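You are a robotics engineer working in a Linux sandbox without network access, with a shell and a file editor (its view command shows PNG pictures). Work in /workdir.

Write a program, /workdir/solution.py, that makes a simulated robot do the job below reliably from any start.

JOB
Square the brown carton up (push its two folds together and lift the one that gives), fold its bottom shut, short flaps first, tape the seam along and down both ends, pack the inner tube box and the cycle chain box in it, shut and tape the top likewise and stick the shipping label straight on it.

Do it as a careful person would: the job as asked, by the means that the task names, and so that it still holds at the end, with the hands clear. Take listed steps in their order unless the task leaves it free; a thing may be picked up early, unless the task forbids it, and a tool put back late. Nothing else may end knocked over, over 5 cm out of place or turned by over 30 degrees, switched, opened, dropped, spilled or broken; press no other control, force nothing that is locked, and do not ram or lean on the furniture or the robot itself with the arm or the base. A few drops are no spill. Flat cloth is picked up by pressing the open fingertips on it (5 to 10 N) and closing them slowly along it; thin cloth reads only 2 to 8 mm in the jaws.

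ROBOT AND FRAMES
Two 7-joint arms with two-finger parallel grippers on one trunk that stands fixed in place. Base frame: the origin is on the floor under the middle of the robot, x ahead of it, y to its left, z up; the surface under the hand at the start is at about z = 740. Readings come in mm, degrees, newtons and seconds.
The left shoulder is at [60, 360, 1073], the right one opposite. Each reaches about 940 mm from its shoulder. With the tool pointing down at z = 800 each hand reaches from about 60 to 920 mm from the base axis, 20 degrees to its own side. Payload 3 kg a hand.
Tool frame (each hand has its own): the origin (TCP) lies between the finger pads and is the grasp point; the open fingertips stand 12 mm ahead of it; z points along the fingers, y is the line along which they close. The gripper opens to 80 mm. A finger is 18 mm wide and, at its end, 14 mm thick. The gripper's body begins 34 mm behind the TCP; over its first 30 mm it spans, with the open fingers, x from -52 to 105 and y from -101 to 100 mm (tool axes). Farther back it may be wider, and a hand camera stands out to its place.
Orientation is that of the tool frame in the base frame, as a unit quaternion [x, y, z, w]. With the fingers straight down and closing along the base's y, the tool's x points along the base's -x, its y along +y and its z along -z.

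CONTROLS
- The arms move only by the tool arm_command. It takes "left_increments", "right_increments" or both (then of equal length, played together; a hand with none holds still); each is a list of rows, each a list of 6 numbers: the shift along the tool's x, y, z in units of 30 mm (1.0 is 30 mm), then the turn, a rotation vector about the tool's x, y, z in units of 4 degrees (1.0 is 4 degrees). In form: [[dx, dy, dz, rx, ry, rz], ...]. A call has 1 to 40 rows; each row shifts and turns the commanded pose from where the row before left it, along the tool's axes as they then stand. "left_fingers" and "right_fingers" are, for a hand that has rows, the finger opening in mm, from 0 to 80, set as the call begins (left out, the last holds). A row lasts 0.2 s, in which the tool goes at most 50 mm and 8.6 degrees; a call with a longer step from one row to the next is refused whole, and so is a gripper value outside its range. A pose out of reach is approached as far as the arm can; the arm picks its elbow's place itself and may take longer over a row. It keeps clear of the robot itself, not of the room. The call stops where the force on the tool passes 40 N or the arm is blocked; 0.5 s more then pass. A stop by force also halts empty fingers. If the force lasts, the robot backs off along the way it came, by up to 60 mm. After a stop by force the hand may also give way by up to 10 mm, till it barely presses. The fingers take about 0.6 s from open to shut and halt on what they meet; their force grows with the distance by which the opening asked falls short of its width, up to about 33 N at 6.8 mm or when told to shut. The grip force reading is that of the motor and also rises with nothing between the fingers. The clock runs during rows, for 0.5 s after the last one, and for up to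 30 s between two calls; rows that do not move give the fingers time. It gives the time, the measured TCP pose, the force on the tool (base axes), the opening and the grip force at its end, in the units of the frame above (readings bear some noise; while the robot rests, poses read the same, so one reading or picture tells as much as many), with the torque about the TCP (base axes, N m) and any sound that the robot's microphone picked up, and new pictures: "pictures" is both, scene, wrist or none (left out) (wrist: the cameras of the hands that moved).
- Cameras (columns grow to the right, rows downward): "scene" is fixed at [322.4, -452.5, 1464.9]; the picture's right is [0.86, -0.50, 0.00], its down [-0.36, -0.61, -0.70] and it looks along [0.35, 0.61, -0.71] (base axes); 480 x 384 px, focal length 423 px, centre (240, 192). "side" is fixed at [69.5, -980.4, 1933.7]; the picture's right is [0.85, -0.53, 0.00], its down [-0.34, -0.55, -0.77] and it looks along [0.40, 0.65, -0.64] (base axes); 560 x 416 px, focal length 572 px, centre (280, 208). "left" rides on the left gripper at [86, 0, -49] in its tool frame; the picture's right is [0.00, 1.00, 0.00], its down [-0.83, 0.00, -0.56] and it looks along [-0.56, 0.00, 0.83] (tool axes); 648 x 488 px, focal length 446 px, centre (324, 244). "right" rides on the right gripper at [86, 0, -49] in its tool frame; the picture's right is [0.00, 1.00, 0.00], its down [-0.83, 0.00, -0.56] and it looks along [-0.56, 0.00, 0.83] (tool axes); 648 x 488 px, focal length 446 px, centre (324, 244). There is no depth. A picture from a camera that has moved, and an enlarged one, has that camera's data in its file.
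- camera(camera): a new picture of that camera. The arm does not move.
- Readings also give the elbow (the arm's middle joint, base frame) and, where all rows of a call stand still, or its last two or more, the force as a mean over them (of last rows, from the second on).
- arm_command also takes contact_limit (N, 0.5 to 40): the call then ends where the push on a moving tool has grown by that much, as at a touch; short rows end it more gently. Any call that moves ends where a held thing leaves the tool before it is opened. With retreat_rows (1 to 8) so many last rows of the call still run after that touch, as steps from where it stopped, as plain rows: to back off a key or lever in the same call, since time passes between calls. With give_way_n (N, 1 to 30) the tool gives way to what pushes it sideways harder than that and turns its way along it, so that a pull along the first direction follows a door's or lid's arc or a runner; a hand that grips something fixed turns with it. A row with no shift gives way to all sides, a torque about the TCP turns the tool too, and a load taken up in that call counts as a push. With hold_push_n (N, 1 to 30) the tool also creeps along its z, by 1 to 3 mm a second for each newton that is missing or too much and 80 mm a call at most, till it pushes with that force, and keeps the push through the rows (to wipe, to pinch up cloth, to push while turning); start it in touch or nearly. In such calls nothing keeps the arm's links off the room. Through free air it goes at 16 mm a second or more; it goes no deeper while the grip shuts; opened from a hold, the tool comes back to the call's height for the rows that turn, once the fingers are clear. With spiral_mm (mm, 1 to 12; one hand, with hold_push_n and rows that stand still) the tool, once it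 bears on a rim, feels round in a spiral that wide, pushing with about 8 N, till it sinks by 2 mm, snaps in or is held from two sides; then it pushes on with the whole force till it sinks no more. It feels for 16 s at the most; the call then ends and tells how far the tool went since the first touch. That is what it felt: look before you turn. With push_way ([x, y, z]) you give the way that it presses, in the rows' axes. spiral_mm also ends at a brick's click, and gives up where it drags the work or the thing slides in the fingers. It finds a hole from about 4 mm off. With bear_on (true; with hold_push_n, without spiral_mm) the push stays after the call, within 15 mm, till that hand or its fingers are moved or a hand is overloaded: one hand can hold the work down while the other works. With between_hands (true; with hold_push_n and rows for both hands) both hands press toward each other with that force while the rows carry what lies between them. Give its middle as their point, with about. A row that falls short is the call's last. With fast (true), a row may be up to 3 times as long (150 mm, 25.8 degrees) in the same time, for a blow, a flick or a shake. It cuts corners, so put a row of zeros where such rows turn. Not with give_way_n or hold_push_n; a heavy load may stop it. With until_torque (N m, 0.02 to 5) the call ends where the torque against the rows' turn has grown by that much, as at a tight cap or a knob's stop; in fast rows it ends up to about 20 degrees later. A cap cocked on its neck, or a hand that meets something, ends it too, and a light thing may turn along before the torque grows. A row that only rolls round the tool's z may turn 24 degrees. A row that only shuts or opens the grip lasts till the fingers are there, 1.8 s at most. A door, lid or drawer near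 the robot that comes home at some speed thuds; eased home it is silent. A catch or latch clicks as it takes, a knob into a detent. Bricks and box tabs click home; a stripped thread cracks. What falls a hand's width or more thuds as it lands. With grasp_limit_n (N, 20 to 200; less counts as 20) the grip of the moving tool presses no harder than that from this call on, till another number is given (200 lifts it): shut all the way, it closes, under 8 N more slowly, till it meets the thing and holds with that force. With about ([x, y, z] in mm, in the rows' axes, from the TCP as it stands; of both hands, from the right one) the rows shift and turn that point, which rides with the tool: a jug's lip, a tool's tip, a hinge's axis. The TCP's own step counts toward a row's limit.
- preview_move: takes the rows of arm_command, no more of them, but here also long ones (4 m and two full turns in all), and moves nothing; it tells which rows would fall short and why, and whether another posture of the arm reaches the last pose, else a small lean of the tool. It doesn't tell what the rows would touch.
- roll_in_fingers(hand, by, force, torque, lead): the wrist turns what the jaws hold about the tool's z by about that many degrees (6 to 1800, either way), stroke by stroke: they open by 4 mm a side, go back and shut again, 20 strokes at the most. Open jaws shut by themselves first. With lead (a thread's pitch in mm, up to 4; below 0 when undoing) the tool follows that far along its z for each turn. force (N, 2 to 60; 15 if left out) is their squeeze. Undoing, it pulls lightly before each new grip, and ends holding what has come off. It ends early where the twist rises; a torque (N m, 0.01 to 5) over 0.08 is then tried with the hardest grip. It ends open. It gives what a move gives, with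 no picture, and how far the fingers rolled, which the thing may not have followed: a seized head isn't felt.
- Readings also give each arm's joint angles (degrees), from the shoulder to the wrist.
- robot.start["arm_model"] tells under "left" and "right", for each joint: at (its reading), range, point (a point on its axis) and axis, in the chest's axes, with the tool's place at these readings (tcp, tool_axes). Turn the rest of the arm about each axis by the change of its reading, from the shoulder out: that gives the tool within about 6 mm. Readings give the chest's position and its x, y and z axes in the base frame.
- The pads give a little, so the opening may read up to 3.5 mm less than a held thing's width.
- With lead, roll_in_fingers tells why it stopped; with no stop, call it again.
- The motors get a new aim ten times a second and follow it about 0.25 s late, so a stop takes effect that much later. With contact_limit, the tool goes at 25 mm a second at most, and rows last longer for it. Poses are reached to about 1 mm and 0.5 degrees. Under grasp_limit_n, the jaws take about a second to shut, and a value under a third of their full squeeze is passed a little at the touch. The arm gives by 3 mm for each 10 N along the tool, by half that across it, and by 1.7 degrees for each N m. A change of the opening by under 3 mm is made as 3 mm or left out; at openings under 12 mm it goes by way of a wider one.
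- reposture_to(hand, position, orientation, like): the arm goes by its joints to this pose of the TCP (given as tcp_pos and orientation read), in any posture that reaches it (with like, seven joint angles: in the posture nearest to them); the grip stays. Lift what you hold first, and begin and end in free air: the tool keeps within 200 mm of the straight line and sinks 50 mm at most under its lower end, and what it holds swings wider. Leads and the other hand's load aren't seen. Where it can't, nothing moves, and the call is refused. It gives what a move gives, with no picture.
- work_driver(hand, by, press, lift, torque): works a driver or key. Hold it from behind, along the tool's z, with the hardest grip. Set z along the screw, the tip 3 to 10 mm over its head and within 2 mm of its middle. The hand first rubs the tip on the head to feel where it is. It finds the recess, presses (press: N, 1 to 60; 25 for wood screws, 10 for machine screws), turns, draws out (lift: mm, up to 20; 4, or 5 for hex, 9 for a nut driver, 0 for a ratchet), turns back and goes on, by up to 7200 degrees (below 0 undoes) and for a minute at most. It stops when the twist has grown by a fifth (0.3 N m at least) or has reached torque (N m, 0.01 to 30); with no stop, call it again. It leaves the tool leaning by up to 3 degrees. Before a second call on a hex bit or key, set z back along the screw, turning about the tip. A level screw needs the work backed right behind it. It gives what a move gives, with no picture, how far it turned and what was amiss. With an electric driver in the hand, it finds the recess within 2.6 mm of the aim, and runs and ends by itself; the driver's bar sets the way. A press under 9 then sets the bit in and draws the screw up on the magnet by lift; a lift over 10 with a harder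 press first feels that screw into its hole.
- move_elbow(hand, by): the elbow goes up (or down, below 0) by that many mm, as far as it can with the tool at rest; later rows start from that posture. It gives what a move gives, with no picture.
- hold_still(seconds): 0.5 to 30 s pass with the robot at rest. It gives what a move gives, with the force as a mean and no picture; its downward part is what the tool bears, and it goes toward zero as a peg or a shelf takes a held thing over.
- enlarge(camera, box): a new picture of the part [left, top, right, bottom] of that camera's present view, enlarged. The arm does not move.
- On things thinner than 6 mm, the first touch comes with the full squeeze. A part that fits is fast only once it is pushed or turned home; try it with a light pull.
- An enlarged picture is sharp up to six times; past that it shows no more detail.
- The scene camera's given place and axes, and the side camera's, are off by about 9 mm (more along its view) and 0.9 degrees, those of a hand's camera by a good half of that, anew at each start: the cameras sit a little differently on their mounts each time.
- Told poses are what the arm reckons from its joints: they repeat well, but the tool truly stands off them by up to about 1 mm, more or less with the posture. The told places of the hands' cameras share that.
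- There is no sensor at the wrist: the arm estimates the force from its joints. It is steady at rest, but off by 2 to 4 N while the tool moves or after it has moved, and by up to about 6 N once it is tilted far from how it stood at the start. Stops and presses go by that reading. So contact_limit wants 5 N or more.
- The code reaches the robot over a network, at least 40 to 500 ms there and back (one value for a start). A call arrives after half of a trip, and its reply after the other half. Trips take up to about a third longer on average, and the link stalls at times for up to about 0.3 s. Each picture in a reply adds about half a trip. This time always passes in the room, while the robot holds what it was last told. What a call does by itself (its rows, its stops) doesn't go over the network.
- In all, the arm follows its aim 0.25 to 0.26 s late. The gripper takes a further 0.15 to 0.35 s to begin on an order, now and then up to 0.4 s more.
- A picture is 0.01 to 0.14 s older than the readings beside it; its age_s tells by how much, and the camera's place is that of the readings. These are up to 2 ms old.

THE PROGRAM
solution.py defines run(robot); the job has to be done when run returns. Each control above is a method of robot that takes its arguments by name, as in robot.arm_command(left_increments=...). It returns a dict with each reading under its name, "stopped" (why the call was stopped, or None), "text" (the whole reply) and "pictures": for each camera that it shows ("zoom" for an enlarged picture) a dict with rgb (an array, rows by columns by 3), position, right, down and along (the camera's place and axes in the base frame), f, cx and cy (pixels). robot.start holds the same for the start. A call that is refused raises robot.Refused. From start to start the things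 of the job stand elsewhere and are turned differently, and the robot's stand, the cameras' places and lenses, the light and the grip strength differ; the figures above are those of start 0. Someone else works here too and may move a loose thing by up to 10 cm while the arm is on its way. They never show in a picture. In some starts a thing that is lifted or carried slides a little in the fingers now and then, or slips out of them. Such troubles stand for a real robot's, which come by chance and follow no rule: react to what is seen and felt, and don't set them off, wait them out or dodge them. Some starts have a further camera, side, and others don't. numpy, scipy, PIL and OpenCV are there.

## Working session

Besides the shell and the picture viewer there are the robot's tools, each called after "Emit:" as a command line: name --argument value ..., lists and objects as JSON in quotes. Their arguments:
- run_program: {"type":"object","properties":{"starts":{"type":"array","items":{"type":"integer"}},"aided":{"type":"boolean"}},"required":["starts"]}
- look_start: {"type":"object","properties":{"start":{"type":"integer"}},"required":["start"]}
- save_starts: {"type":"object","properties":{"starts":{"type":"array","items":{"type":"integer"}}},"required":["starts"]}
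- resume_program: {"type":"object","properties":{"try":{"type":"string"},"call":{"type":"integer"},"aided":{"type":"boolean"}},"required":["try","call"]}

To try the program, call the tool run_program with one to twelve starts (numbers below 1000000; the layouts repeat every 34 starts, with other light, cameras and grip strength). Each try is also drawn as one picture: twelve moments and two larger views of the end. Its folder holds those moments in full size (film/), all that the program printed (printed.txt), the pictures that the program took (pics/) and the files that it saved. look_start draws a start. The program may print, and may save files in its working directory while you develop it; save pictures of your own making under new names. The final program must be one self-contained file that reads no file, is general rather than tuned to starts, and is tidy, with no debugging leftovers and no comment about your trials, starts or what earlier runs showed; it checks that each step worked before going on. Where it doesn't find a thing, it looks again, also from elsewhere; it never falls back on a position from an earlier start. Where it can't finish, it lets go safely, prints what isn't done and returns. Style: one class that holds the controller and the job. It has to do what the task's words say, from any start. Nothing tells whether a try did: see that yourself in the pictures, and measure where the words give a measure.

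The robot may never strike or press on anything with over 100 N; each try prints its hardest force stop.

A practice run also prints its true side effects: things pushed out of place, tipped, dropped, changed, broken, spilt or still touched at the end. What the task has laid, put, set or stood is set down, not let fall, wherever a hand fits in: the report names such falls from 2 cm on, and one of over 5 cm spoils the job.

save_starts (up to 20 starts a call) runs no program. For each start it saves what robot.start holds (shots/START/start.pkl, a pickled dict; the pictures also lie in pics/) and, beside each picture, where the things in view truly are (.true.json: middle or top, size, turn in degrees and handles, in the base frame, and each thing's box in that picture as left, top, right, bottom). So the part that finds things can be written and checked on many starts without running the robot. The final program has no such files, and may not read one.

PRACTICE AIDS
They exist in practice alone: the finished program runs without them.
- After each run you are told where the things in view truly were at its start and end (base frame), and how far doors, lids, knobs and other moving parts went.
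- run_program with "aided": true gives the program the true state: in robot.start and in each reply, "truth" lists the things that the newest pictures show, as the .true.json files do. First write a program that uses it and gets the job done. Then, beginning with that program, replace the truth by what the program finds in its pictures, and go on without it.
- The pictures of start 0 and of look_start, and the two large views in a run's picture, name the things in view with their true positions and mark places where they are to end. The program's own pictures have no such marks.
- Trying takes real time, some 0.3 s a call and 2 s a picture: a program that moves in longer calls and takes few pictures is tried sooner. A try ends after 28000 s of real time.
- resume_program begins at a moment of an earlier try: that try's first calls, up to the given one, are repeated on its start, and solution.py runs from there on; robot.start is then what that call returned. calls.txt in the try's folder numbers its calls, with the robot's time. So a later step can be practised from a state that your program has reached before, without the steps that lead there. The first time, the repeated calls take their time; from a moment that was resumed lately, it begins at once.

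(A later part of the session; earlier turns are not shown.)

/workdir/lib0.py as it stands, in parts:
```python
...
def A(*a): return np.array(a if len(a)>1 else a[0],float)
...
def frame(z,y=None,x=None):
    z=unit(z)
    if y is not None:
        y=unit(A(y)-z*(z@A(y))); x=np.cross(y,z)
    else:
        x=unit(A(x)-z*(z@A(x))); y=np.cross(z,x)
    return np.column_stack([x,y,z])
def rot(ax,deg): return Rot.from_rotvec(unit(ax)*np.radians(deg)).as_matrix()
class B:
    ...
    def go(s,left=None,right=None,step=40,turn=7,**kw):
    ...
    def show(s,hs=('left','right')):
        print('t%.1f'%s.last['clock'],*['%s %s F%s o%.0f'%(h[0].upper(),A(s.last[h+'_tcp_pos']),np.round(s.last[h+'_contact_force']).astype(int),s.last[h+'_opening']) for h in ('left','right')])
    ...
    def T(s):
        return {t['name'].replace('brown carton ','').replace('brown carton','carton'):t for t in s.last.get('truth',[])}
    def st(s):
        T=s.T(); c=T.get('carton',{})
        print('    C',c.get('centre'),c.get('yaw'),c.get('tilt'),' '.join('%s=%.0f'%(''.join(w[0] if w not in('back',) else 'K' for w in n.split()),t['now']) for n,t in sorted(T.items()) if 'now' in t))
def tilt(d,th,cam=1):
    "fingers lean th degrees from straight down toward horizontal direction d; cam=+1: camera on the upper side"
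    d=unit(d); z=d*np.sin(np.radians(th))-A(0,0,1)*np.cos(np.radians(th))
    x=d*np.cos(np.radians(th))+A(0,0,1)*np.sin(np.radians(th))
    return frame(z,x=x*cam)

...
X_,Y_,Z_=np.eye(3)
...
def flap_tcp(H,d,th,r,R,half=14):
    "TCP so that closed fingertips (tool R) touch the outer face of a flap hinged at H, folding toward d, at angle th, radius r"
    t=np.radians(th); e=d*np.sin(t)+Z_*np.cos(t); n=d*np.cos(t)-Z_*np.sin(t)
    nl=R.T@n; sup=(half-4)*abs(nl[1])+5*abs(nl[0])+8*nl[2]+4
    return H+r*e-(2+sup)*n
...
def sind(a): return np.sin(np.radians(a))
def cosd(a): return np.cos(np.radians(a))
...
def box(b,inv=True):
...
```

Emit:
resume_program --try "030_start9" --call 44 --aided true

```text
start 9: the program ran to its end; ended at 164 s after 23 calls; force stops 0; side effects: none; picture: runs/031_start9/film.png
truly, at the start (base frame, mm): brown carton middle [578.0, 195.0, 742.0], turned -90.0 degrees; inner tube box middle [561.0, 505.0, 764.0], turned -116.0 degrees; brown carton inside top [538.0, 195.0, 818.0], turned -90.0 degrees; cycle chain box middle [463.0, 425.0, 756.0], turned -95.0 degrees; shipping label middle [683.0, 435.0, 815.0], turned -90.0 degrees; brown carton back bottom flap middle [494.0, 45.0, 751.0], turned to 0.0 degrees (shut 90.0, open 0.0); brown carton back wall middle [578.0, 45.0, 751.0], turned to 178.0 degrees (shut 90.0, open 0.0); brown carton front bottom flap middle [494.0, 195.0, 742.0], turned to 0.0 degrees (shut 90.0, open 0.0); brown carton left bottom flap middle [498.0, 230.0, 748.0], turned to 0.0 degrees (shut 90.0, open 0.0); brown carton left wall middle [578.0, 230.0, 748.0], turned to 2.0 degrees (shut 90.0, open 0.0); brown carton back top flap middle [662.0, 45.0, 751.0], turned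 to 0.0 degrees (shut 90.0, open 0.0); brown carton front top flap middle [662.0, 195.0, 742.0], turned to 0.0 degrees (shut 90.0, open 0.0); red tape gun middle [602.0, -183.0, 769.0], turned 5.0 degrees; brown carton left top flap middle [658.0, 230.0, 748.0], turned to 0.0 degrees (shut 90.0, open 0.0)
truly, at the end (base frame, mm): brown carton middle [564.0, 85.0, 861.0], turned 179.0 degrees; inner tube box middle [561.0, 505.0, 764.0], turned -116.0 degrees; brown carton inside top [563.0, 8.0, 901.0], turned 179.0 degrees; cycle chain box middle [463.0, 425.0, 756.0], turned -95.0 degrees; shipping label middle [683.0, 435.0, 815.0], turned -90.0 degrees; brown carton front bottom flap middle [564.0, 84.0, 945.0], turned to 1.4 degrees (shut 90.0, open 0.0); brown carton back bottom flap middle [560.0, -61.0, 945.0], turned to 10.8 degrees (shut 90.0, open 0.0); brown carton left bottom flap middle [638.0, 8.0, 916.0], turned to 70.4 degrees (shut 90.0, open 0.0); brown carton right bottom flap middle [488.0, 8.0, 909.0], turned to 80.6 degrees (shut 90.0, open 0.0); brown carton back wall middle [560.0, -69.0, 861.0], turned to 91.1 degrees (shut 90.0, open 0.0); brown carton left wall middle [674.0, 7.0, 861.0], turned to 88.9 degrees (shut 90.0, open 0.0); brown carton right wall middle [450.0, 9.0, 861.0], turned to 88.9 degrees (shut 90.0, open 0.0); brown carton front top flap middle [564.0, 84.0, 778.0], turned to 1.7 degrees (shut 90.0, open 0.0); brown carton back top flap middle [560.0, -68.0, 778.0], turned to 1.5 degrees (shut 90.0, open 0.0); brown carton left top flap middle [674.0, 7.0, 782.0], turned to 0.4 degrees (shut 90.0, open 0.0); brown carton right top flap middle [450.0, 10.0, 782.0], turned to -0.1 degrees (shut 90.0, open 0.0)
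truly, parts that move: brown carton back bottom flap turns from 90 (shut) to 0 (open) degrees: 0 at the start, -0.1 to 24.2 on the way, 10.8 at the end; brown carton back wall turns from 90 (shut) to 0 (open) degrees: 178 at the start, 90 to 178 on the way, 91.1 at the end; brown carton front bottom flap turns from 90 (shut) to 0 (open) degrees: 0 at the start, 0 to 11.6 on the way, 1.4 at the end; brown carton left bottom flap turns from 90 (shut) to 0 (open) degrees: 0 at the start, 0 to 110.6 on the way, 70.4 at the end; brown carton left wall turns from 90 (shut) to 0 (open) degrees: 2 at the start, 2 to 90 on the way, 88.9 at the end; brown carton back top flap turns from 90 (shut) to 0 (open) degrees: 0 at the start, -1.5 to 15.2 on the way, 1.5 at the end; brown carton front top flap turns from 90 (shut) to 0 (open) degrees: 0 at the start, 0 to 6 on the way, 1.7 at the end; brown carton left top flap turns from 90 (shut) to 0 (open) degrees: 0 at the start, 0 to 0.4 on the way, 0.4 at the end
f=105 rtf=0 rw=88
t128.0 L [559.7 162.  950.8] F[0 2 2] o70 R [562.3  25.1 901.6] F[ 1 -3  2] o80
    C [565.0, 147.0, 861.0] -180.0 90 Kbf=0 Ktf=0 Kw=92 fbf=2 ftf=1 lbf=106 ltf=0 lw=88 rbf=105 rtf=0 rw=88
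t129.6 L [560.6 150.7 954.3] F[-1  5  3] o70 R [562.7  23.8 901.3] F[-1 -6  2] o80
    C [566.0, 142.0, 866.0] -180.0 92 Kbf=0 Ktf=0 Kw=93 fbf=7 ftf=1 lbf=108 ltf=0 lw=87 rbf=106 rtf=0 rw=87
t131.2 L [560.5 138.7 953.2] F[1 8 4] o70 R [562.8  23.3 901.6] F[ 0 -8  2] o80
    C [566.0, 134.0, 871.0] -180.0 94 Kbf=3 Ktf=3 Kw=93 fbf=9 ftf=1 lbf=109 ltf=0 lw=87 rbf=108 rtf=0 rw=87
t132.8 L [561.  125.1 948.5] F[1 8 4] o70 R [563.   22.8 901.8] F[-1 -8  3] o80
    C [566.0, 122.0, 873.0] -180.0 95 Kbf=9 Ktf=10 Kw=93 fbf=12 ftf=1 lbf=109 ltf=0 lw=87 rbf=108 rtf=0 rw=87
t134.4 L [561.  114.6 938.8] F[ 0 11  6] o70 R [563.3  21.7 902.5] F[ -1 -11   5] o80
    C [566.0, 110.0, 876.0] 180.0 97 Kbf=12 Ktf=15 Kw=93 fbf=11 ftf=1 lbf=108 ltf=0 lw=87 rbf=108 rtf=0 rw=87
t136.0 L [562.1 110.2 927.5] F[ 0 13  5] o70 R [563.8  20.9 903.7] F[  0 -12   7] o80
    C [566.0, 103.0, 882.0] -180.0 100 Kbf=15 Ktf=14 Kw=93 fbf=2 ftf=1 lbf=111 ltf=0 lw=87 rbf=111 rtf=-0 rw=87
t137.6 L [562.3 107.4 921. ] F[ 0 12  9] o70 R [563.5  22.6 903.5] F[ 0 -9  6] o80
    C [566.0, 97.0, 876.0] -180.0 97 Kbf=17 Ktf=15 Kw=93 fbf=2 ftf=1 lbf=109 ltf=0 lw=87 rbf=109 rtf=-0 rw=87
t141.5 L [559.9 100.  917.5] F[-3  1  3] o70 R [ 562.2  -74.9 1036.8] F[ 2  1 -2] o80
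    C [563.0, 38.0, 861.0] 180.0 90 Kbf=4 Ktf=4 Kw=92 fbf=1 ftf=0 lbf=69 ltf=0 lw=88 rbf=76 rtf=-0 rw=88
t142.9 L [559.7  99.6 917.6] F[-2  0  3] o70 R [562.  -40.1 953.2] F[ 0 -2 -1] o70
t145.4 L [559.9  99.9 917.6] F[-1  0  2] o70 R [561.7 -11.4 958.9] F[ 0 -2  0] o70
    C [563.0, 42.0, 861.0] 180.0 90 Kbf=4 Ktf=3 Kw=92 fbf=1 ftf=1 lbf=69 ltf=0 lw=88 rbf=74 rtf=-0 rw=88
t148.4 L [559.8  99.9 917.6] F[-1  0  2] o70 R [561.8  19.5 950. ] F[ 2 -3  0] o70
    C [565.0, 77.0, 861.0] 178.0 90 Kbf=6 Ktf=2 Kw=91 fbf=1 ftf=2 lbf=69 ltf=0 lw=89 rbf=69 rtf=-0 rw=89
t150.5 L [560.2 104.5 917.9] F[-1  7  2] o70 R [564.3  32.5 940.1] F[ -4 -12  21] o69
    C [565.0, 88.0, 861.0] 178.0 90 Kbf=10 Ktf=-2 Kw=90 fbf=4 ftf=6 lbf=74 ltf=0 lw=90 rbf=74 rtf=-0 rw=90
t152.5 L [560.3 102.8 917.6] F[-1  5  2] o70 R [563.3  39.6 922.6] F[ 2 -9  7] o70
    C [564.0, 87.0, 861.0] 179.0 90 Kbf=24 Ktf=1 Kw=91 fbf=3 ftf=3 lbf=88 ltf=0 lw=89 rbf=88 rtf=-0 rw=89
    C [564.0, 85.0, 861.0] 179.0 90 Kbf=11 Ktf=2 Kw=91 fbf=1 ftf=2 lbf=70 ltf=0 lw=89 rbf=81 rtf=-0 rw=89
```

```bash
cd /workdir
cat > exp.py <<'E'
def main(robot):
    b=B(robot); b.quiet=True
    c,u,w,sh=box(b); c[2]=907; b.st(); e=-w
    def hand(sg,a,r=None,t=55,cam=1):
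        R=tilt(-sg*e,t,cam); r=r or np.interp(a,[0,15,30,45,70,90],[68,59,51,45,40,38])
        return (flap_tcp(c+sg*e*77,-sg*e,a,r,R),R)
    RH=frame(-Z_,x=-e); g=c-e*43
    b.go(right=[(g+Z_*130,RH),(g+Z_*60,RH)],left=[hand(1,-40,100),hand(1,-12,80)],left_fingers=70,right_fingers=80); b.show()
    b.go(right=[(g-Z_*16,RH)],step=8); b.show(); b.st()
    for a0,a1 in ((-6,5),(5,15),(15,30),(30,50),(50,70),(70,94)):
        b.go(left=[hand(1,a) for a in np.linspace(a0,a1,4)],step=6); b.show(); b.st()
    b.pic('side')
    b.go(right=[(g+Z_*120,RH),(g+Z_*130-e*100,tilt(e,35,-1))],step=20); b.show(); b.st()
    b.go(right=[hand(-1,-30,100,35,-1),hand(-1,-12,80,35,-1)],right_fingers=70); b.show()
    for a0,a1 in ((-6,15),(15,50),(50,80),(80,94)):
        b.go(right=[hand(-1,a,None,35,-1) for a in np.linspace(a0,a1,6)],step=6); b.show(); b.st()
    b.last=robot.hold_still(seconds=8); b.pic('side')
    b.go(left=[(b.cmd['left'][0]+Z_*80+e*40,None)],right=[(b.cmd['right'][0]+Z_*80-e*40,None)],step=15); b.pic('side'); b.st()
E
cat lib0.py exp.py > solution.py
```

```text
(no output)
```

Emit:
resume_program --try "030_start9" --call 44 --aided true

```text
start 9: the program ran to its end; ended at 134 s after 9 calls; force stops 1, the hardest at 46 N; side effects: spares carton left bottom is still touched; spares carton back bottom is still touched; spares carton right bottom is still touched; spares carton front bottom is still touched; picture: runs/032_start9/film.png
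truly, at the start (base frame, mm): brown carton middle [578.0, 195.0, 742.0], turned -90.0 degrees; inner tube box middle [561.0, 505.0, 764.0], turned -116.0 degrees; brown carton inside top [538.0, 195.0, 818.0], turned -90.0 degrees; cycle chain box middle [463.0, 425.0, 756.0], turned -95.0 degrees; shipping label middle [683.0, 435.0, 815.0], turned -90.0 degrees; brown carton back bottom flap middle [494.0, 45.0, 751.0], turned to 0.0 degrees (shut 90.0, open 0.0); brown carton back wall middle [578.0, 45.0, 751.0], turned to 178.0 degrees (shut 90.0, open 0.0); brown carton front bottom flap middle [494.0, 195.0, 742.0], turned to 0.0 degrees (shut 90.0, open 0.0); brown carton left bottom flap middle [498.0, 230.0, 748.0], turned to 0.0 degrees (shut 90.0, open 0.0); brown carton left wall middle [578.0, 230.0, 748.0], turned to 2.0 degrees (shut 90.0, open 0.0); brown carton back top flap middle [662.0, 45.0, 751.0], turned to 0.0 degrees (shut 90.0, open 0.0); brown carton front top flap middle [662.0, 195.0, 742.0], turned to 0.0 degrees (shut 90.0, open 0.0); red tape gun middle [602.0, -183.0, 769.0], turned 5.0 degrees; brown carton left top flap middle [658.0, 230.0, 748.0], turned to 0.0 degrees (shut 90.0, open 0.0)
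truly, at the end (base frame, mm): inner tube box middle [561.0, 505.0, 764.0], turned -116.0 degrees; cycle chain box middle [463.0, 425.0, 756.0], turned -95.0 degrees; shipping label middle [683.0, 435.0, 815.0], turned -90.0 degrees; brown carton front bottom flap middle [567.0, 104.0, 935.0], turned to 42.8 degrees (shut 90.0, open 0.0); brown carton back wall middle [560.0, -23.0, 860.0], turned to 92.7 degrees (shut 90.0, open 0.0); brown carton back bottom flap middle [560.0, -18.0, 944.0], turned to 9.0 degrees (shut 90.0, open 0.0); brown carton right bottom flap middle [487.0, 52.0, 889.0], turned to 110.5 degrees (shut 90.0, open 0.0); brown carton left bottom flap middle [640.0, 55.0, 889.0], turned to 111.4 degrees (shut 90.0, open 0.0); brown carton left wall middle [675.0, 53.0, 861.0], turned to 87.3 degrees (shut 90.0, open 0.0); brown carton right wall middle [452.0, 54.0, 861.0], turned to 87.3 degrees (shut 90.0, open 0.0); brown carton back top flap middle [560.0, -16.0, 777.0], turned to 10.4 degrees (shut 90.0, open 0.0); brown carton left top flap middle [675.0, 54.0, 781.0], turned to 0.0 degrees (shut 90.0, open 0.0); brown carton right top flap middle [452.0, 54.0, 781.0], turned to 0.0 degrees (shut 90.0, open 0.0); red tape gun middle [602.0, -183.0, 769.0], turned 5.0 degrees; label feeder middle [709.0, 435.0, 777.0], turned -90.0 degrees; carton leaflet middle [947.0, 120.0, 873.0], turned -90.0 degrees
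truly, parts that move: brown carton back bottom flap turns from 90 (shut) to 0 (open) degrees: 0 at the start, 0 to 9.6 on the way, 9 at the end; brown carton back wall turns from 90 (shut) to 0 (open) degrees: 178 at the start, 92.3 to 178 on the way, 92.7 at the end; brown carton front bottom flap turns from 90 (shut) to 0 (open) degrees: 0 at the start, 0 to 46.4 on the way, 42.8 at the end; brown carton left bottom flap turns from 90 (shut) to 0 (open) degrees: 0 at the start, 0 to 112.7 on the way, 111.4 at the end; brown carton left wall turns from 90 (shut) to 0 (open) degrees: 2 at the start, 2 to 87.7 on the way, 87.3 at the end; brown carton back top flap turns from 90 (shut) to 0 (open) degrees: 0 at the start, 0 to 10.5 on the way, 10.4 at the end; brown carton front top flap turns from 90 (shut) to 0 (open) degrees: 0 at the start, -0.1 to 0.9 on the way, 0 at the end; brown carton left top flap turns from 90 (shut) to 0 (open) degrees: 0 at the start, 0 to 0 on the way, 0 at the end
    C [565.0, 146.0, 861.0] -180.0 90 Kbf=0 Ktf=0 Kw=92 fbf=0 ftf=1 lbf=69 ltf=0 lw=88
t120.7 L [560.1 177.6 980.8] F[1 0 4] o70 R [562.5  25.6 966.7] F[-1 -2  1] o80
t123.5 L [559.9 177.6 980.9] F[1 0 4] o70 R [562.7  25.9 895.7] F[ 2 -2  8] o80
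    C [565.0, 146.0, 861.0] -180.0 90 Kbf=-0 Ktf=0 Kw=92 fbf=0 ftf=1 lbf=112 ltf=0 lw=88
t125.5 L [559.7 156.4 972.9] F[3 2 2] o70 R [562.8  25.4 895.6] F[ 2 -3  8] o80
    C [565.0, 146.0, 861.0] -180.0 90 Kbf=0 Ktf=1 Kw=92 fbf=5 ftf=1 lbf=112 ltf=0 lw=88
t127.2 L [561.1 148.3 967.6] F[1 5 3] o70 R [562.8  24.  895.3] F[ 0 -6  9] o80
    C [566.0, 144.0, 863.0] -180.0 91 Kbf=1 Ktf=1 Kw=93 fbf=11 ftf=1 lbf=112 ltf=0 lw=87
t128.8 L [560.8 136.6 959.4] F[1 8 6] o70 R [563.   23.4 894.7] F[ 1 -8  8] o80
    C [566.0, 137.0, 864.0] -180.0 91 Kbf=7 Ktf=6 Kw=93 fbf=17 ftf=1 lbf=113 ltf=0 lw=87
t130.6 L [561.  125.1 949.6] F[0 5 8] o70 R [562.9  23.7 893.8] F[ 1 -7  7] o80
    C [566.0, 132.0, 861.0] -180.0 90 Kbf=10 Ktf=10 Kw=93 fbf=28 ftf=1 lbf=112 ltf=0 lw=87
t132.2 L [561.  115.9 943. ] F[-1  4 21] o70 R [562.9  24.  893.8] F[ 2 -6  6] o80
    C [566.0, 132.0, 861.0] -180.0 90 Kbf=10 Ktf=10 Kw=93 fbf=46 ftf=1 lbf=112 ltf=0 lw=87
STOP stopped in row 4 (left hand): the force on the tool passed its limit at 46 N (the readings
t133.8 L [562.3 115.4 944.4] F[0 4 9] o70 R [564.3  21.6 894.9] F[ 3 -4  3] o80
    C [567.0, 130.0, 861.0] 180.0 90 Kbf=9 Ktf=10 Kw=93 fbf=43 ftf=0 lbf=111 ltf=0 lw=87
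aborted
```

```bash
cd /workdir
cat >> lib0.py <<'E'
def pinchroll(c,e,f,a,t=70,r=61,back=0):
    "left hand on the end of the long flap on side f, folded by a"
    rad=Z_*cosd(a)-f*sind(a); z=-e*sind(t)-rad*cosd(t); R=frame(z,x=-e*cosd(t)+rad*sind(t))
    return (c+f*77+e*97+rad*r-z*back-Z_*min(2,a/5),R)
E
cat > exp.py <<'E'
def main(robot):
    b=B(robot); b.quiet=True
    c,u,w,sh=box(b); c[2]=968
    R=frame(-Z_,x=u); g=c+w*77
    b.go(right=[(A(520,-120,1100),None),(g+Z_*70,R)],left=[(A(430,330,1100),tilt(-Y_,20,1))],right_fingers=50)
    b.go(right=[(g,R)],step=12); b.grip('right',0)
    W=A(545,60,968)
    way=[(c+(W-c)*a/40+rot(Z_,a)@w*77+Z_*12,rot(Z_,a)@R) for a in range(0,41,10)]
    b.go(right=way+[(way[-1][0]-Z_*12,None)],step=15); b.grip('right',50)
    p,R=b.cmd['right']; b.go(right=[(p+Z_*70,R),(p+A(-50,-150,100),R)])
    b.pic('side'); c,u,f,sh=box(b); c[2]=907; b.st(); e=-u; print(c,e,f)
    RH=frame(-Z_,x=-f); g=c-f*47
    b.go(right=[(g+Z_*130,RH),(g+Z_*60,RH)],left=[pinchroll(c,e,f,0,back=80),pinchroll(c,e,f,0,back=40)],left_fingers=40,right_fingers=80); b.show(); print(b.last['left_joint angles'],b.last['right_joint angles'])
    b.go(right=[(g-Z_*3,RH)],step=8); b.show(); b.st()
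    b.go(left=[pinchroll(c,e,f,0)],step=8); b.grip('left',0); b.show(); b.st()
    for a0,a1 in ((0,20),(20,40)):
        b.go(left=[pinchroll(c,e,f,a) for a in np.linspace(a0,a1,6)],step=6); b.show(); b.st()
    b.go(right=[(g+Z_*120,RH),(g+Z_*160-e*150-f*60,RH)],step=20); b.show(); b.st()
    for sg in (1,-1):
        if sg<0:
            b.go(left=[pinchroll(c,e,f,0,back=60),pinchroll(c,e,-f,0,back=60),pinchroll(c,e,-f,0,back=40)],left_fingers=40)
            b.go(left=[pinchroll(c,e,-f,0)],step=8); b.grip('left',0); b.show(); b.st()
            for a0,a1 in ((0,20),(20,40)):
                b.go(left=[pinchroll(c,e,-f,a) for a in np.linspace(a0,a1,6)],step=6); b.show(); b.st()
        b.go(left=[pinchroll(c,e,sg*f,a) for a in np.linspace(40,68,8)],step=6); b.show(); b.st()
        b.last=robot.hold_still(seconds=6); b.pic('side')
        b.go(left=[pinchroll(c,e,sg*f,a) for a in np.linspace(68,38,8)],step=6); b.grip('left',20,3)
        b.go(left=[pinchroll(c,e,sg*f,38,back=60)],step=12); b.show(); b.st()
    b.pic('side')
E
cat lib0.py exp.py > solution.py
```

```text
(no output)
```

Emit:
resume_program --try "028_start9" --call 37 --aided true

```text
start 9: the program ran to its end; ended at 137 s after 16 calls; force stops 0; side effects: spares carton back bottom is still touched; pressed on wall tiles with the arm or base; picture: runs/033_start9/film.png
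truly, at the start (base frame, mm): brown carton middle [578.0, 195.0, 742.0], turned -90.0 degrees; inner tube box middle [561.0, 505.0, 764.0], turned -116.0 degrees; brown carton inside top [538.0, 195.0, 818.0], turned -90.0 degrees; cycle chain box middle [463.0, 425.0, 756.0], turned -95.0 degrees; shipping label middle [683.0, 435.0, 815.0], turned -90.0 degrees; brown carton back bottom flap middle [494.0, 45.0, 751.0], turned to 0.0 degrees (shut 90.0, open 0.0); brown carton back wall middle [578.0, 45.0, 751.0], turned to 178.0 degrees (shut 90.0, open 0.0); brown carton front bottom flap middle [494.0, 195.0, 742.0], turned to 0.0 degrees (shut 90.0, open 0.0); brown carton left bottom flap middle [498.0, 230.0, 748.0], turned to 0.0 degrees (shut 90.0, open 0.0); brown carton left wall middle [578.0, 230.0, 748.0], turned to 2.0 degrees (shut 90.0, open 0.0); brown carton back top flap middle [662.0, 45.0, 751.0], turned to 0.0 degrees (shut 90.0, open 0.0); brown carton front top flap middle [662.0, 195.0, 742.0], turned to 0.0 degrees (shut 90.0, open 0.0); red tape gun middle [602.0, -183.0, 769.0], turned 5.0 degrees; brown carton left top flap middle [658.0, 230.0, 748.0], turned to 0.0 degrees (shut 90.0, open 0.0)
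truly, at the end (base frame, mm): brown carton middle [475.0, 3.0, 861.0], turned -52.0 degrees; inner tube box middle [561.0, 505.0, 764.0], turned -116.0 degrees; brown carton inside top [535.0, 50.0, 902.0], turned -52.0 degrees; cycle chain box middle [463.0, 425.0, 756.0], turned -95.0 degrees; shipping label middle [683.0, 435.0, 815.0], turned -90.0 degrees; brown carton left bottom flap middle [490.0, 105.0, 907.0], turned to 85.8 degrees (shut 90.0, open 0.0); brown carton left wall middle [469.0, 136.0, 862.0], turned to 87.4 degrees (shut 90.0, open 0.0); brown carton back bottom flap middle [574.0, 73.0, 930.0], turned to 56.5 degrees (shut 90.0, open 0.0); brown carton back wall middle [600.0, 93.0, 864.0], turned to 92.6 degrees (shut 90.0, open 0.0); brown carton front bottom flap middle [474.0, 3.0, 945.0], turned to 0.0 degrees (shut 90.0, open 0.0); brown carton left top flap middle [469.0, 137.0, 783.0], turned to 0.0 degrees (shut 90.0, open 0.0); brown carton right bottom flap middle [583.0, -9.0, 905.0], turned to 88.8 degrees (shut 90.0, open 0.0); brown carton back top flap middle [601.0, 93.0, 780.0], turned to 0.2 degrees (shut 90.0, open 0.0); brown carton front top flap middle [477.0, 5.0, 778.0], turned to 1.5 degrees (shut 90.0, open 0.0); brown carton right wall middle [606.0, -40.0, 863.0], turned to 87.4 degrees (shut 90.0, open 0.0); brown carton right top flap middle [607.0, -40.0, 783.0], turned to 0.0 degrees (shut 90.0, open 0.0)
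truly, parts that move: brown carton back bottom flap turns from 90 (shut) to 0 (open) degrees: 0 at the start, 0 to 56.7 on the way, 56.5 at the end; brown carton back wall turns from 90 (shut) to 0 (open) degrees: 178 at the start, 90.2 to 178 on the way, 92.6 at the end; brown carton front bottom flap turns from 90 (shut) to 0 (open) degrees: 0 at the start, 0 to 0 on the way, 0 at the end; brown carton left bottom flap turns from 90 (shut) to 0 (open) degrees: 0 at the start, 0 to 102.7 on the way, 85.8 at the end; brown carton left wall turns from 90 (shut) to 0 (open) degrees: 2 at the start, 2 to 89.8 on the way, 87.4 at the end; brown carton back top flap turns from 90 (shut) to 0 (open) degrees: 0 at the start, 0 to 0.5 on the way, 0.2 at the end; brown carton front top flap turns from 90 (shut) to 0 (open) degrees: 0 at the start, 0 to 1.5 on the way, 1.5 at the end; brown carton left top flap turns from 90 (shut) to 0 (open) degrees: 0 at the start, 0 to 0 on the way, 0 at the end
    C [482.0, 16.0, 861.0] -50.0 90 Kbf=-0 Ktf=0 Kw=92 fbf=0 ftf=1 lbf=69 lw=88 rbf=69 rtf=0 rw=88
[542.7  62.6 907. ] [-0.6  0.8 -0. ] [ 0.8  0.6 -0. ]
t117.2 L [514.5 215.  981.3] F[1 0 1] o40 R [505.9  33.1 967.3] F[ 0 -2 -1] o80
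[45.9, -10.5, -37.8, 154.1, 120.9, 42.8, 27.0] [10.1, 17.3, 33.0, 115.1, -12.1, 51.0, 9.6]
t119.7 L [514.8 214.9 981.2] F[1 0 2] o40 R [507.   33.1 904.4] F[ 2 -2  2] o80
    C [482.0, 16.0, 861.0] -50.0 90 Kbf=-0 Ktf=0 Kw=92 fbf=0 ftf=0 lbf=102 ltf=0 lw=88 rbf=103 rtf=0 rw=88
t123.7 L [538.6 186.6 967.6] F[0 0 2] o3 R [506.5  32.8 904.2] F[ 1 -3  2] o80
    C [482.0, 16.0, 861.0] -50.0 90 Kbf=-0 Ktf=0 Kw=92 fbf=0 ftf=1 lbf=103 ltf=0 lw=88 rbf=103 rtf=0 rw=88
t125.7 L [523.1 173.3 964.4] F[3 2 9] o3 R [506.5  32.8 904.5] F[ 1 -3  2] o80
    C [482.0, 16.0, 861.0] -50.0 90 Kbf=19 Ktf=0 Kw=93 fbf=0 ftf=1 lbf=102 ltf=0 lw=87 rbf=103 rtf=0 rw=87
t127.7 L [509.  161.5 953.7] F[0 1 8] o3 R [506.5  32.8 904.4] F[ 1 -3  2] o80
    C [482.0, 16.0, 861.0] -50.0 90 Kbf=40 Ktf=0 Kw=93 fbf=0 ftf=1 lbf=102 ltf=0 lw=87 rbf=103 rtf=0 rw=87
t131.8 L [509.  161.3 953.6] F[0 1 9] o3 R [ 556.9 -121.1 1066.6] F[ 2 -1 -1] o80
    C [482.0, 15.0, 861.0] -50.0 90 Kbf=40 Ktf=0 Kw=93 fbf=0 ftf=1 lbf=83 ltf=0 lw=87 rbf=88 rtf=0 rw=87
STOP stopped in row 7 (left hand): the arm was blocked (forearm on something outside); the comm
t136.8 L [497.  141.  941.6] F[ 0 -1  4] o3 R [ 555.  -116.3 1066.2] F[ 1 -1 -3] o80
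    C [475.0, 3.0, 861.0] -52.0 89 Kbf=56 Ktf=0 Kw=93 fbf=0 ftf=2 lbf=86 ltf=0 lw=87 rbf=89 rtf=0 rw=87
aborted
```

```bash
cd /workdir
python3 - <<'E'
s=open('exp.py').read()
s=s.replace("W=A(545,60,968)","W=A(555,60,968)").replace("*a/40+","*a/20+").replace("range(0,41,10)","range(0,21,10)")
s=s.replace("b.last=robot.hold_still(seconds=6); b.pic('side')","b.last=robot.hold_still(seconds=6); print(b.last['left_joint angles'],b.last['left_elbow']); b.pic('side')")
s=s.replace("b.show(); b.st()\n    for a0,a1 in ((0,20),(20,40)):","b.show(); b.st()\n    for a0,a1 in ((0,40),):").replace("for a0,a1 in ((0,20),(20,40)):","for a0,a1 in ((0,40),):").replace("np.linspace(a0,a1,6)","np.linspace(a0,a1,11)")
s+='''    RL=tilt(-e,50,1); tip=lambda h,al=85:(c+e*al+Z_*h-RL@A(-7,0,11),RL)
    b.go(left=[tip(110,130),tip(70)],left_fingers=70)
    for h in (40,20,5,-3):
        b.go(left=[tip(h)],step=6); b.show(); b.st()
    b.pic('side')
'''
open('exp.py','w').write(s)
E
cat lib0.py exp.py > solution.py
```

```text
(no output)
```

Emit:
resume_program --try "028_start9" --call 37 --aided true

```text
start 9: the program ran to its end; ended at 183 s after 36 calls; force stops 0; side effects: spares carton back bottom is still touched; spares carton front bottom is still touched; picture: runs/034_start9/film.png
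truly, at the start (base frame, mm): brown carton middle [578.0, 195.0, 742.0], turned -90.0 degrees; inner tube box middle [561.0, 505.0, 764.0], turned -116.0 degrees; brown carton inside top [538.0, 195.0, 818.0], turned -90.0 degrees; cycle chain box middle [463.0, 425.0, 756.0], turned -95.0 degrees; shipping label middle [683.0, 435.0, 815.0], turned -90.0 degrees; brown carton back bottom flap middle [494.0, 45.0, 751.0], turned to 0.0 degrees (shut 90.0, open 0.0); brown carton back wall middle [578.0, 45.0, 751.0], turned to 178.0 degrees (shut 90.0, open 0.0); brown carton front bottom flap middle [494.0, 195.0, 742.0], turned to 0.0 degrees (shut 90.0, open 0.0); brown carton left bottom flap middle [498.0, 230.0, 748.0], turned to 0.0 degrees (shut 90.0, open 0.0); brown carton left wall middle [578.0, 230.0, 748.0], turned to 2.0 degrees (shut 90.0, open 0.0); brown carton back top flap middle [662.0, 45.0, 751.0], turned to 0.0 degrees (shut 90.0, open 0.0); brown carton front top flap middle [662.0, 195.0, 742.0], turned to 0.0 degrees (shut 90.0, open 0.0); red tape gun middle [602.0, -183.0, 769.0], turned 5.0 degrees; brown carton left top flap middle [658.0, 230.0, 748.0], turned to 0.0 degrees (shut 90.0, open 0.0)
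truly, at the end (base frame, mm): brown carton middle [517.0, 47.0, 861.0], turned -72.0 degrees; inner tube box middle [561.0, 505.0, 764.0], turned -116.0 degrees; brown carton inside top [590.0, 71.0, 901.0], turned -72.0 degrees; shipping label middle [683.0, 435.0, 815.0], turned -90.0 degrees; brown carton left bottom flap middle [567.0, 143.0, 903.0], turned to 89.7 degrees (shut 90.0, open 0.0); brown carton left wall middle [554.0, 179.0, 861.0], turned to 91.4 degrees (shut 90.0, open 0.0); brown carton front bottom flap middle [540.0, 54.0, 937.0], turned to 39.2 degrees (shut 90.0, open 0.0); brown carton back bottom flap middle [626.0, 87.0, 907.0], turned to 89.3 degrees (shut 90.0, open 0.0); brown carton left top flap middle [554.0, 179.0, 781.0], turned to -0.0 degrees (shut 90.0, open 0.0); brown carton back wall middle [662.0, 99.0, 861.0], turned to 88.6 degrees (shut 90.0, open 0.0); brown carton right bottom flap middle [612.0, 3.0, 903.0], turned to 89.6 degrees (shut 90.0, open 0.0); brown carton front top flap middle [517.0, 47.0, 778.0], turned to -0.1 degrees (shut 90.0, open 0.0); brown carton back top flap middle [656.0, 97.0, 777.0], turned to 8.3 degrees (shut 90.0, open 0.0); brown carton right wall middle [625.0, -33.0, 861.0], turned to 91.4 degrees (shut 90.0, open 0.0); brown carton right top flap middle [624.0, -34.0, 781.0], turned to 0.0 degrees (shut 90.0, open 0.0); red tape gun middle [602.0, -183.0, 769.0], turned 5.0 degrees
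truly, parts that move: brown carton back bottom flap turns from 90 (shut) to 0 (open) degrees: 0 at the start, 0 to 89.3 on the way, 89.3 at the end; brown carton back wall turns from 90 (shut) to 0 (open) degrees: 178 at the start, 88.6 to 178 on the way, 88.6 at the end; brown carton front bottom flap turns from 90 (shut) to 0 (open) degrees: 0 at the start, -1.3 to 68.6 on the way, 39.2 at the end; brown carton left bottom flap turns from 90 (shut) to 0 (open) degrees: 0 at the start, 0 to 102.4 on the way, 89.7 at the end; brown carton left wall turns from 90 (shut) to 0 (open) degrees: 2 at the start, 2 to 91.4 on the way, 91.4 at the end; brown carton back top flap turns from 90 (shut) to 0 (open) degrees: 0 at the start, 0 to 15 on the way, 8.3 at the end; brown carton front top flap turns from 90 (shut) to 0 (open) degrees: 0 at the start, -0.1 to 1.7 on the way, -0.1 at the end; brown carton left top flap turns from 90 (shut) to 0 (open) degrees: 0 at the start, 0 to 0 on the way, -0 at the end
 -70.0 90 Kbf=-0 Ktf=0 Kw=92 fbf=0 ftf=1 lbf=102 ltf=0 lw=88 rbf=103 rtf=0 rw=88
t126.1 L [556.  166.6 953.4] F[2 3 8] o3 R [508.6  46.9 904.4] F[ 0 -2  4] o80
    C [480.0, 39.0, 861.0] -70.0 90 Kbf=40 Ktf=0 Kw=92 fbf=0 ftf=1 lbf=102 ltf=0 lw=88 rbf=103 rtf=0 rw=88
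t130.2 L [555.8 166.3 953.4] F[2 3 8] o3 R [ 503.8 -115.4 1065.7] F[ 0  0 -1] o80
    C [480.0, 39.0, 861.0] -70.0 90 Kbf=40 Ktf=0 Kw=92 fbf=0 ftf=2 lbf=83 ltf=0 lw=88 rbf=88 rtf=0 rw=88
t132.7 L [539.3 159.8 929.7] F[0 1 9] o3 R [ 503.7 -115.2 1065.9] F[-1 -1 -2] o80
    C [479.0, 39.0, 861.0] -70.0 90 Kbf=68 Ktf=0 Kw=92 fbf=-1 ftf=2 lbf=87 ltf=0 lw=88 rbf=89 rtf=0 rw=88
[38.7, 10.7, -27.7, 150.4, 136.8, 70.8, -51.9] [186.0, 308.0, 1370.0]
t146.7 L [525.7 214.3 968.8] F[0 1 3] o20 R [ 503.7 -115.2 1065.9] F[ 1 -2 -1] o80
    C [480.0, 39.0, 861.0] -70.0 90 Kbf=38 Ktf=1 Kw=92 fbf=-1 ftf=1 lbf=83 ltf=0 lw=88 rbf=88 rtf=0 rw=88
t153.9 L [448.1 126.2 967.7] F[0 1 4] o3 R [ 504.  -115.  1065.9] F[ 1 -1 -2] o80
    C [480.0, 39.0, 861.0] -70.0 90 Kbf=38 Ktf=1 Kw=92 fbf=-0 ftf=1 lbf=83 ltf=0 lw=88 rbf=88 rtf=0 rw=88
t156.9 L [485.4 138.7 953.6] F[ 0  0 11] o3 R [ 503.8 -115.1 1066. ] F[ 1 -1 -2] o80
    C [480.0, 38.0, 862.0] -70.0 90 Kbf=30 Ktf=1 Kw=90 fbf=40 ftf=1 lbf=86 ltf=0 lw=89 rbf=85 rtf=0 rw=89
t159.3 L [502.4 144.8 929.3] F[-2  2 10] o3 R [ 503.8 -115.  1066. ] F[ 0 -1 -2] o80
    C [481.0, 38.0, 861.0] -70.0 90 Kbf=30 Ktf=2 Kw=91 fbf=68 ftf=0 lbf=89 ltf=0 lw=89 rbf=88 rtf=0 rw=89
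[30.8, 19.1, -28.3, 139.0, 95.0, 89.5, 94.2] [227.9, 305.0, 1348.0]
t173.2 L [476.4 195.6 968.8] F[0 1 3] o20 R [ 504.  -115.1 1065.9] F[ 2 -1 -3] o80
    C [481.0, 38.0, 861.0] -70.0 90 Kbf=30 Ktf=1 Kw=90 fbf=38 ftf=1 lbf=86 ltf=0 lw=90 rbf=85 rtf=0 rw=90
t178.1 L [523.9 144.3 960.3] F[-1  0  6] o69 R [ 504.  -114.8 1066. ] F[ 1  0 -1] o80
    C [502.0, 44.0, 879.0] -70.0 97 Kbf=65 Ktf=5 Kw=90 fbf=38 ftf=1 lbf=88 ltf=0 lw=90 rbf=88 rtf=0 rw=90
t179.7 L [523.3 144.2 940.7] F[-3  1 10] o69 R [ 503.9 -114.8 1066.1] F[ 1  0 -1] o80
    C [511.0, 46.0, 872.0] -70.0 96 Kbf=78 Ktf=15 Kw=90 fbf=39 ftf=1 lbf=89 ltf=0 lw=90 rbf=89 rtf=0 rw=90
t181.1 L [523.8 143.6 927.2] F[-1  1 14] o70 R [ 503.9 -114.9 1066. ] F[ 1  0 -1] o80
    C [516.0, 47.0, 861.0] -72.0 90 Kbf=87 Ktf=8 Kw=89 fbf=39 ftf=0 lbf=90 ltf=-0 lw=91 rbf=89 rtf=0 rw=91
t182.3 L [523.8 143.4 924.4] F[-2  1 25] o71 R [ 503.7 -115.  1066.1] F[ 1  0 -1] o80
    C [517.0, 47.0, 861.0] -72.0 90 Kbf=89 Ktf=8 Kw=89 fbf=39 ftf=-0 lbf=90 ltf=-0 lw=91 rbf=90 rtf=0 rw=91
```

```bash
cd /workdir
sed -n '44,62p' runs/034_start9/calls.txt | tr '\n' ';'
cat > exp.py <<'E'
def main(robot):
    b=B(robot); b.quiet=True
    c,u,f,sh=box(b); c[2]=907; b.st(); e=-u; print(c,e,f)
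    RR=tilt(e,60,1); rt=lambda a,r=45,al=88:(c-e*al+f*(77-r*sind(a))+Z_*(r*cosd(a)+2)-RR@A(-7,0,11),RR)
    b.go(right=[(rt(68)[0]+Z_*80-e*30,RR),(rt(68)[0]+Z_*25,RR)],right_fingers=0); print(b.last['right_joint angles'])
    b.go(right=[(rt(68)[0]+Z_*4,RR)],step=6); b.show(); b.st()
    b.grip('left',10,3); b.go(left=[pinchroll(c,e,f,68,back=50)],step=12); b.show(); b.st()
    b.go(right=[rt(80),rt(90),(rt(90)[0]-Z_*6,RR)],left=[pinchroll(c,e,-f,0,back=60),pinchroll(c,e,-f,0,back=40)],left_fingers=40); b.show(); b.st()
    b.go(left=[pinchroll(c,e,-f,0)],step=8); b.grip('left',0)
    b.go(left=[pinchroll(c,e,-f,a) for a in np.linspace(0,68,18)],step=6); b.show(); b.st()
    b.last=robot.hold_still(seconds=4)
    b.go(left=[pinchroll(c,e,-f,a) for a in np.linspace(68,40,8)],step=6); b.grip('left',20,3)
    b.go(left=[pinchroll(c,e,-f,40,back=60)],step=12); b.show(); b.st()
    RL=tilt(-e,55,1); tip=lambda h,al=88,s=0:(c+e*al+Z_*h-f*s-RL@A(-7,0,11),RL)
    b.go(left=[tip(100,130,10),tip(70,88,10)],left_fingers=70)
    for h,s in ((45,10),(25,5),(8,0),(-6,0)):
        b.go(left=[tip(h,88,s)],step=6); b.show(); b.st()
    b.go(right=[(rt(90)[0]+Z_*100-e*40,RR)],step=20); b.pic('side'); b.st()
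    g=b.T()['red tape gun']; G=rot(Z_,g['yaw']); p=A(g['centre'])+G@A(-38,-17,0); R=frame(-Z_,x=-G[:,0])
    b.go(right=[(p+Z_*260,R),(p+Z_*60,R)],right_fingers=60); b.go(right=[(p,R)],step=12); b.grip('right',0)
    b.go(right=[(p+Z_*280,R)],step=20); b.show(); b.pic('side')
E
cat lib0.py exp.py > solution.py
```

```text
44 112.5 s camera;45 116.5 s arm_command;46 118.9 s arm_command;47 120.9 s arm_command;48 123.1 s arm_command;49 126.1 s arm_command;50 130.2 s arm_command;51 132.7 s arm_command;52 139.5 s hold_still;53 139.8 s camera;54 142.4 s arm_command;55 144.7 s arm_command;56 146.7 s arm_command;57 149.8 s arm_command;58 151.6 s arm_command;59 153.9 s arm_command;60 156.9 s arm_command;61 159.3 s arm_command;62 166.1 s hold_still;
```

Emit:
resume_program --try "034_start9" --call 53 --aided true

```text
start 9: the program crashed; ended at 185 s after 19 calls; force stops 0; side effects: spares carton back bottom is still touched; spares carton front bottom is still touched; picture: runs/035_start9/film.png
truly, at the start (base frame, mm): brown carton middle [578.0, 195.0, 742.0], turned -90.0 degrees; inner tube box middle [561.0, 505.0, 764.0], turned -116.0 degrees; brown carton inside top [538.0, 195.0, 818.0], turned -90.0 degrees; cycle chain box middle [463.0, 425.0, 756.0], turned -95.0 degrees; shipping label middle [683.0, 435.0, 815.0], turned -90.0 degrees; brown carton back bottom flap middle [494.0, 45.0, 751.0], turned to 0.0 degrees (shut 90.0, open 0.0); brown carton back wall middle [578.0, 45.0, 751.0], turned to 178.0 degrees (shut 90.0, open 0.0); brown carton front bottom flap middle [494.0, 195.0, 742.0], turned to 0.0 degrees (shut 90.0, open 0.0); brown carton left bottom flap middle [498.0, 230.0, 748.0], turned to 0.0 degrees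 (shut 90.0, open 0.0); brown carton left wall middle [578.0, 230.0, 748.0], turned to 2.0 degrees (shut 90.0, open 0.0); brown carton back top flap middle [662.0, 45.0, 751.0], turned to 0.0 degrees (shut 90.0, open 0.0); brown carton front top flap middle [662.0, 195.0, 742.0], turned to 0.0 degrees (shut 90.0, open 0.0); red tape gun middle [602.0, -183.0, 769.0], turned 5.0 degrees; brown carton left top flap middle [658.0, 230.0, 748.0], turned to 0.0 degrees (shut 90.0, open 0.0)
truly, at the end (base frame, mm): brown carton middle [481.0, 39.0, 861.0], turned -70.0 degrees; inner tube box middle [561.0, 505.0, 764.0], turned -116.0 degrees; brown carton inside top [553.0, 66.0, 901.0], turned -70.0 degrees; cycle chain box middle [463.0, 425.0, 756.0], turned -95.0 degrees; shipping label middle [683.0, 435.0, 815.0], turned -90.0 degrees; brown carton left bottom flap middle [527.0, 131.0, 903.0], turned to 90.0 degrees (shut 90.0, open 0.0); brown carton left wall middle [516.0, 168.0, 861.0], turned to 87.4 degrees (shut 90.0, open 0.0); brown carton front bottom flap middle [516.0, 52.0, 907.0], turned to 90.3 degrees (shut 90.0, open 0.0); brown carton back bottom flap middle [591.0, 73.0, 907.0], turned to 90.3 degrees (shut 90.0, open 0.0); brown carton back wall middle [627.0, 86.0, 861.0], turned to 92.6 degrees (shut 90.0, open 0.0); brown carton right bottom flap middle [581.0, -6.0, 903.0], turned to 90.0 degrees (shut 90.0, open 0.0); brown carton left top flap middle [516.0, 168.0, 781.0], turned to 0.0 degrees (shut 90.0, open 0.0); brown carton right wall middle [592.0, -42.0, 861.0], turned to 87.4 degrees (shut 90.0, open 0.0); brown carton front top flap middle [481.0, 40.0, 778.0], turned to 1.1 degrees (shut 90.0, open 0.0); brown carton back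 top flap middle [626.0, 86.0, 778.0], turned to 1.2 degrees (shut 90.0, open 0.0); brown carton right top flap middle [592.0, -42.0, 782.0], turned to 0.0 degrees (shut 90.0, open 0.0)
truly, parts that move: brown carton back bottom flap turns from 90 (shut) to 0 (open) degrees: 0 at the start, 0 to 90.3 on the way, 90.3 at the end; brown carton back wall turns from 90 (shut) to 0 (open) degrees: 178 at the start, 90.2 to 178 on the way, 92.6 at the end; brown carton front bottom flap turns from 90 (shut) to 0 (open) degrees: 0 at the start, -1.3 to 90.3 on the way, 90.3 at the end; brown carton left bottom flap turns from 90 (shut) to 0 (open) degrees: 0 at the start, 0 to 102.4 on the way, 90 at the end; brown carton left wall turns from 90 (shut) to 0 (open) degrees: 2 at the start, 2 to 89.8 on the way, 87.4 at the end; brown carton back top flap turns from 90 (shut) to 0 (open) degrees: 0 at the start, 0 to 1.9 on the way, 1.2 at the end; brown carton front top flap turns from 90 (shut) to 0 (open) degrees: 0 at the start, 0 to 2.2 on the way, 1.1 at the end; brown carton left top flap turns from 90 (shut) to 0 (open) degrees: 0 at the start, 0 to 0 on the way, 0 at the end
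] -70.0 90 Kbf=68 Ktf=0 Kw=92 fbf=-1 ftf=2 lbf=87 ltf=0 lw=88 rbf=89 rtf=0 rw=88
[552.9  62.1 907. ] [-0.3  0.9 -0. ] [ 0.9  0.3 -0. ]
[-2.1, 32.4, 24.1, 101.9, 55.0, 64.0, 55.9]
t145.7 L [539.7 160.  929.3] F[1 1 8] o3 R [618.9 -14.6 943.9] F[-2 -1  3] o0
    C [480.0, 39.0, 861.0] -70.0 90 Kbf=68 Ktf=1 Kw=92 fbf=-1 ftf=1 lbf=87 ltf=0 lw=88 rbf=89 rtf=0 rw=88
t149.6 L [507.4 198.9 932.2] F[ 0 -1  4] o10 R [619.2 -14.5 943.8] F[-1 -1  3] o0
    C [480.0, 39.0, 861.0] -70.0 90 Kbf=68 Ktf=1 Kw=92 fbf=-1 ftf=1 lbf=87 ltf=0 lw=88 rbf=89 rtf=0 rw=88
t152.7 L [433.5 161.5 979.9] F[-1  1  3] o40 R [616.9 -15.3 922.4] F[ 1  1 15] o0
    C [481.0, 40.0, 861.0] -70.0 90 Kbf=90 Ktf=2 Kw=93 fbf=-1 ftf=0 lbf=90 ltf=0 lw=87 rbf=90 rtf=0 rw=87
t161.6 L [500.2 146.1 928.3] F[ 1  0 13] o3 R [617.2 -15.3 922.4] F[ 2  2 15] o0
    C [481.0, 39.0, 861.0] -70.0 90 Kbf=90 Ktf=1 Kw=93 fbf=69 ftf=1 lbf=90 ltf=0 lw=87 rbf=90 rtf=0 rw=87
t173.2 L [477.4 197.  965.9] F[-1  1  3] o20 R [617.3 -15.2 922.4] F[ 0  0 15] o0
    C [480.0, 39.0, 861.0] -70.0 90 Kbf=90 Ktf=1 Kw=93 fbf=38 ftf=1 lbf=90 ltf=0 lw=87 rbf=90 rtf=0 rw=87
t177.7 L [512.4 144.4 962.6] F[0 1 5] o70 R [617.  -15.2 922.4] F[ 2  0 15] o0
    C [480.0, 39.0, 861.0] -70.0 90 Kbf=90 Ktf=1 Kw=93 fbf=39 ftf=1 lbf=90 ltf=0 lw=87 rbf=90 rtf=0 rw=87
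t179.3 L [517.5 146.2 944.2] F[-1  1  9] o70 R [616.9 -15.3 922.4] F[ 1  1 15] o0
    C [480.0, 39.0, 861.0] -70.0 90 Kbf=90 Ktf=1 Kw=93 fbf=60 ftf=1 lbf=90 ltf=0 lw=87 rbf=90 rtf=0 rw=87
t180.7 L [521.8 147.9 927.2] F[-1  0  9] o70 R [616.9 -15.3 922.4] F[ 1  1 15] o0
    C [481.0, 39.0, 861.0] -70.0 90 Kbf=90 Ktf=1 Kw=93 fbf=83 ftf=1 lbf=90 ltf=0 lw=87 rbf=90 rtf=0 rw=87
t182.1 L [523.6 147.5 922.5] F[-1  0 32] o70 R [616.6 -15.4 922.4] F[ 2  1 14] o0
    C [481.0, 39.0, 861.0] -70.0 90 Kbf=90 Ktf=1 Kw=93 fbf=90 ftf=1 lbf=90 ltf=0 lw=87 rbf=90 rtf=0 rw=87
    C [481.0, 39.0, 861.0] -70.0 90 Kbf=90 Ktf=1 Kw=93 fbf=90 ftf=1 lbf=90 ltf=0 lw=87 rbf=90 rtf=0 rw=87
Traceback (most recent call last):
  File "solution.py", line 112, in run
    try: main(robot)
         ~~~~^^^^^^^
  File "solution.py", line 144, in main
    g=b.T()['red tape gun']; G=rot(Z_,g['yaw']); p=A(g['centre'])+G@A(-38,-17,0); R=frame(-Z_,x=-G[:,0])
      ~~~~~^^^^^^^^^^^^^^^^
KeyError: 'red tape gun'
```

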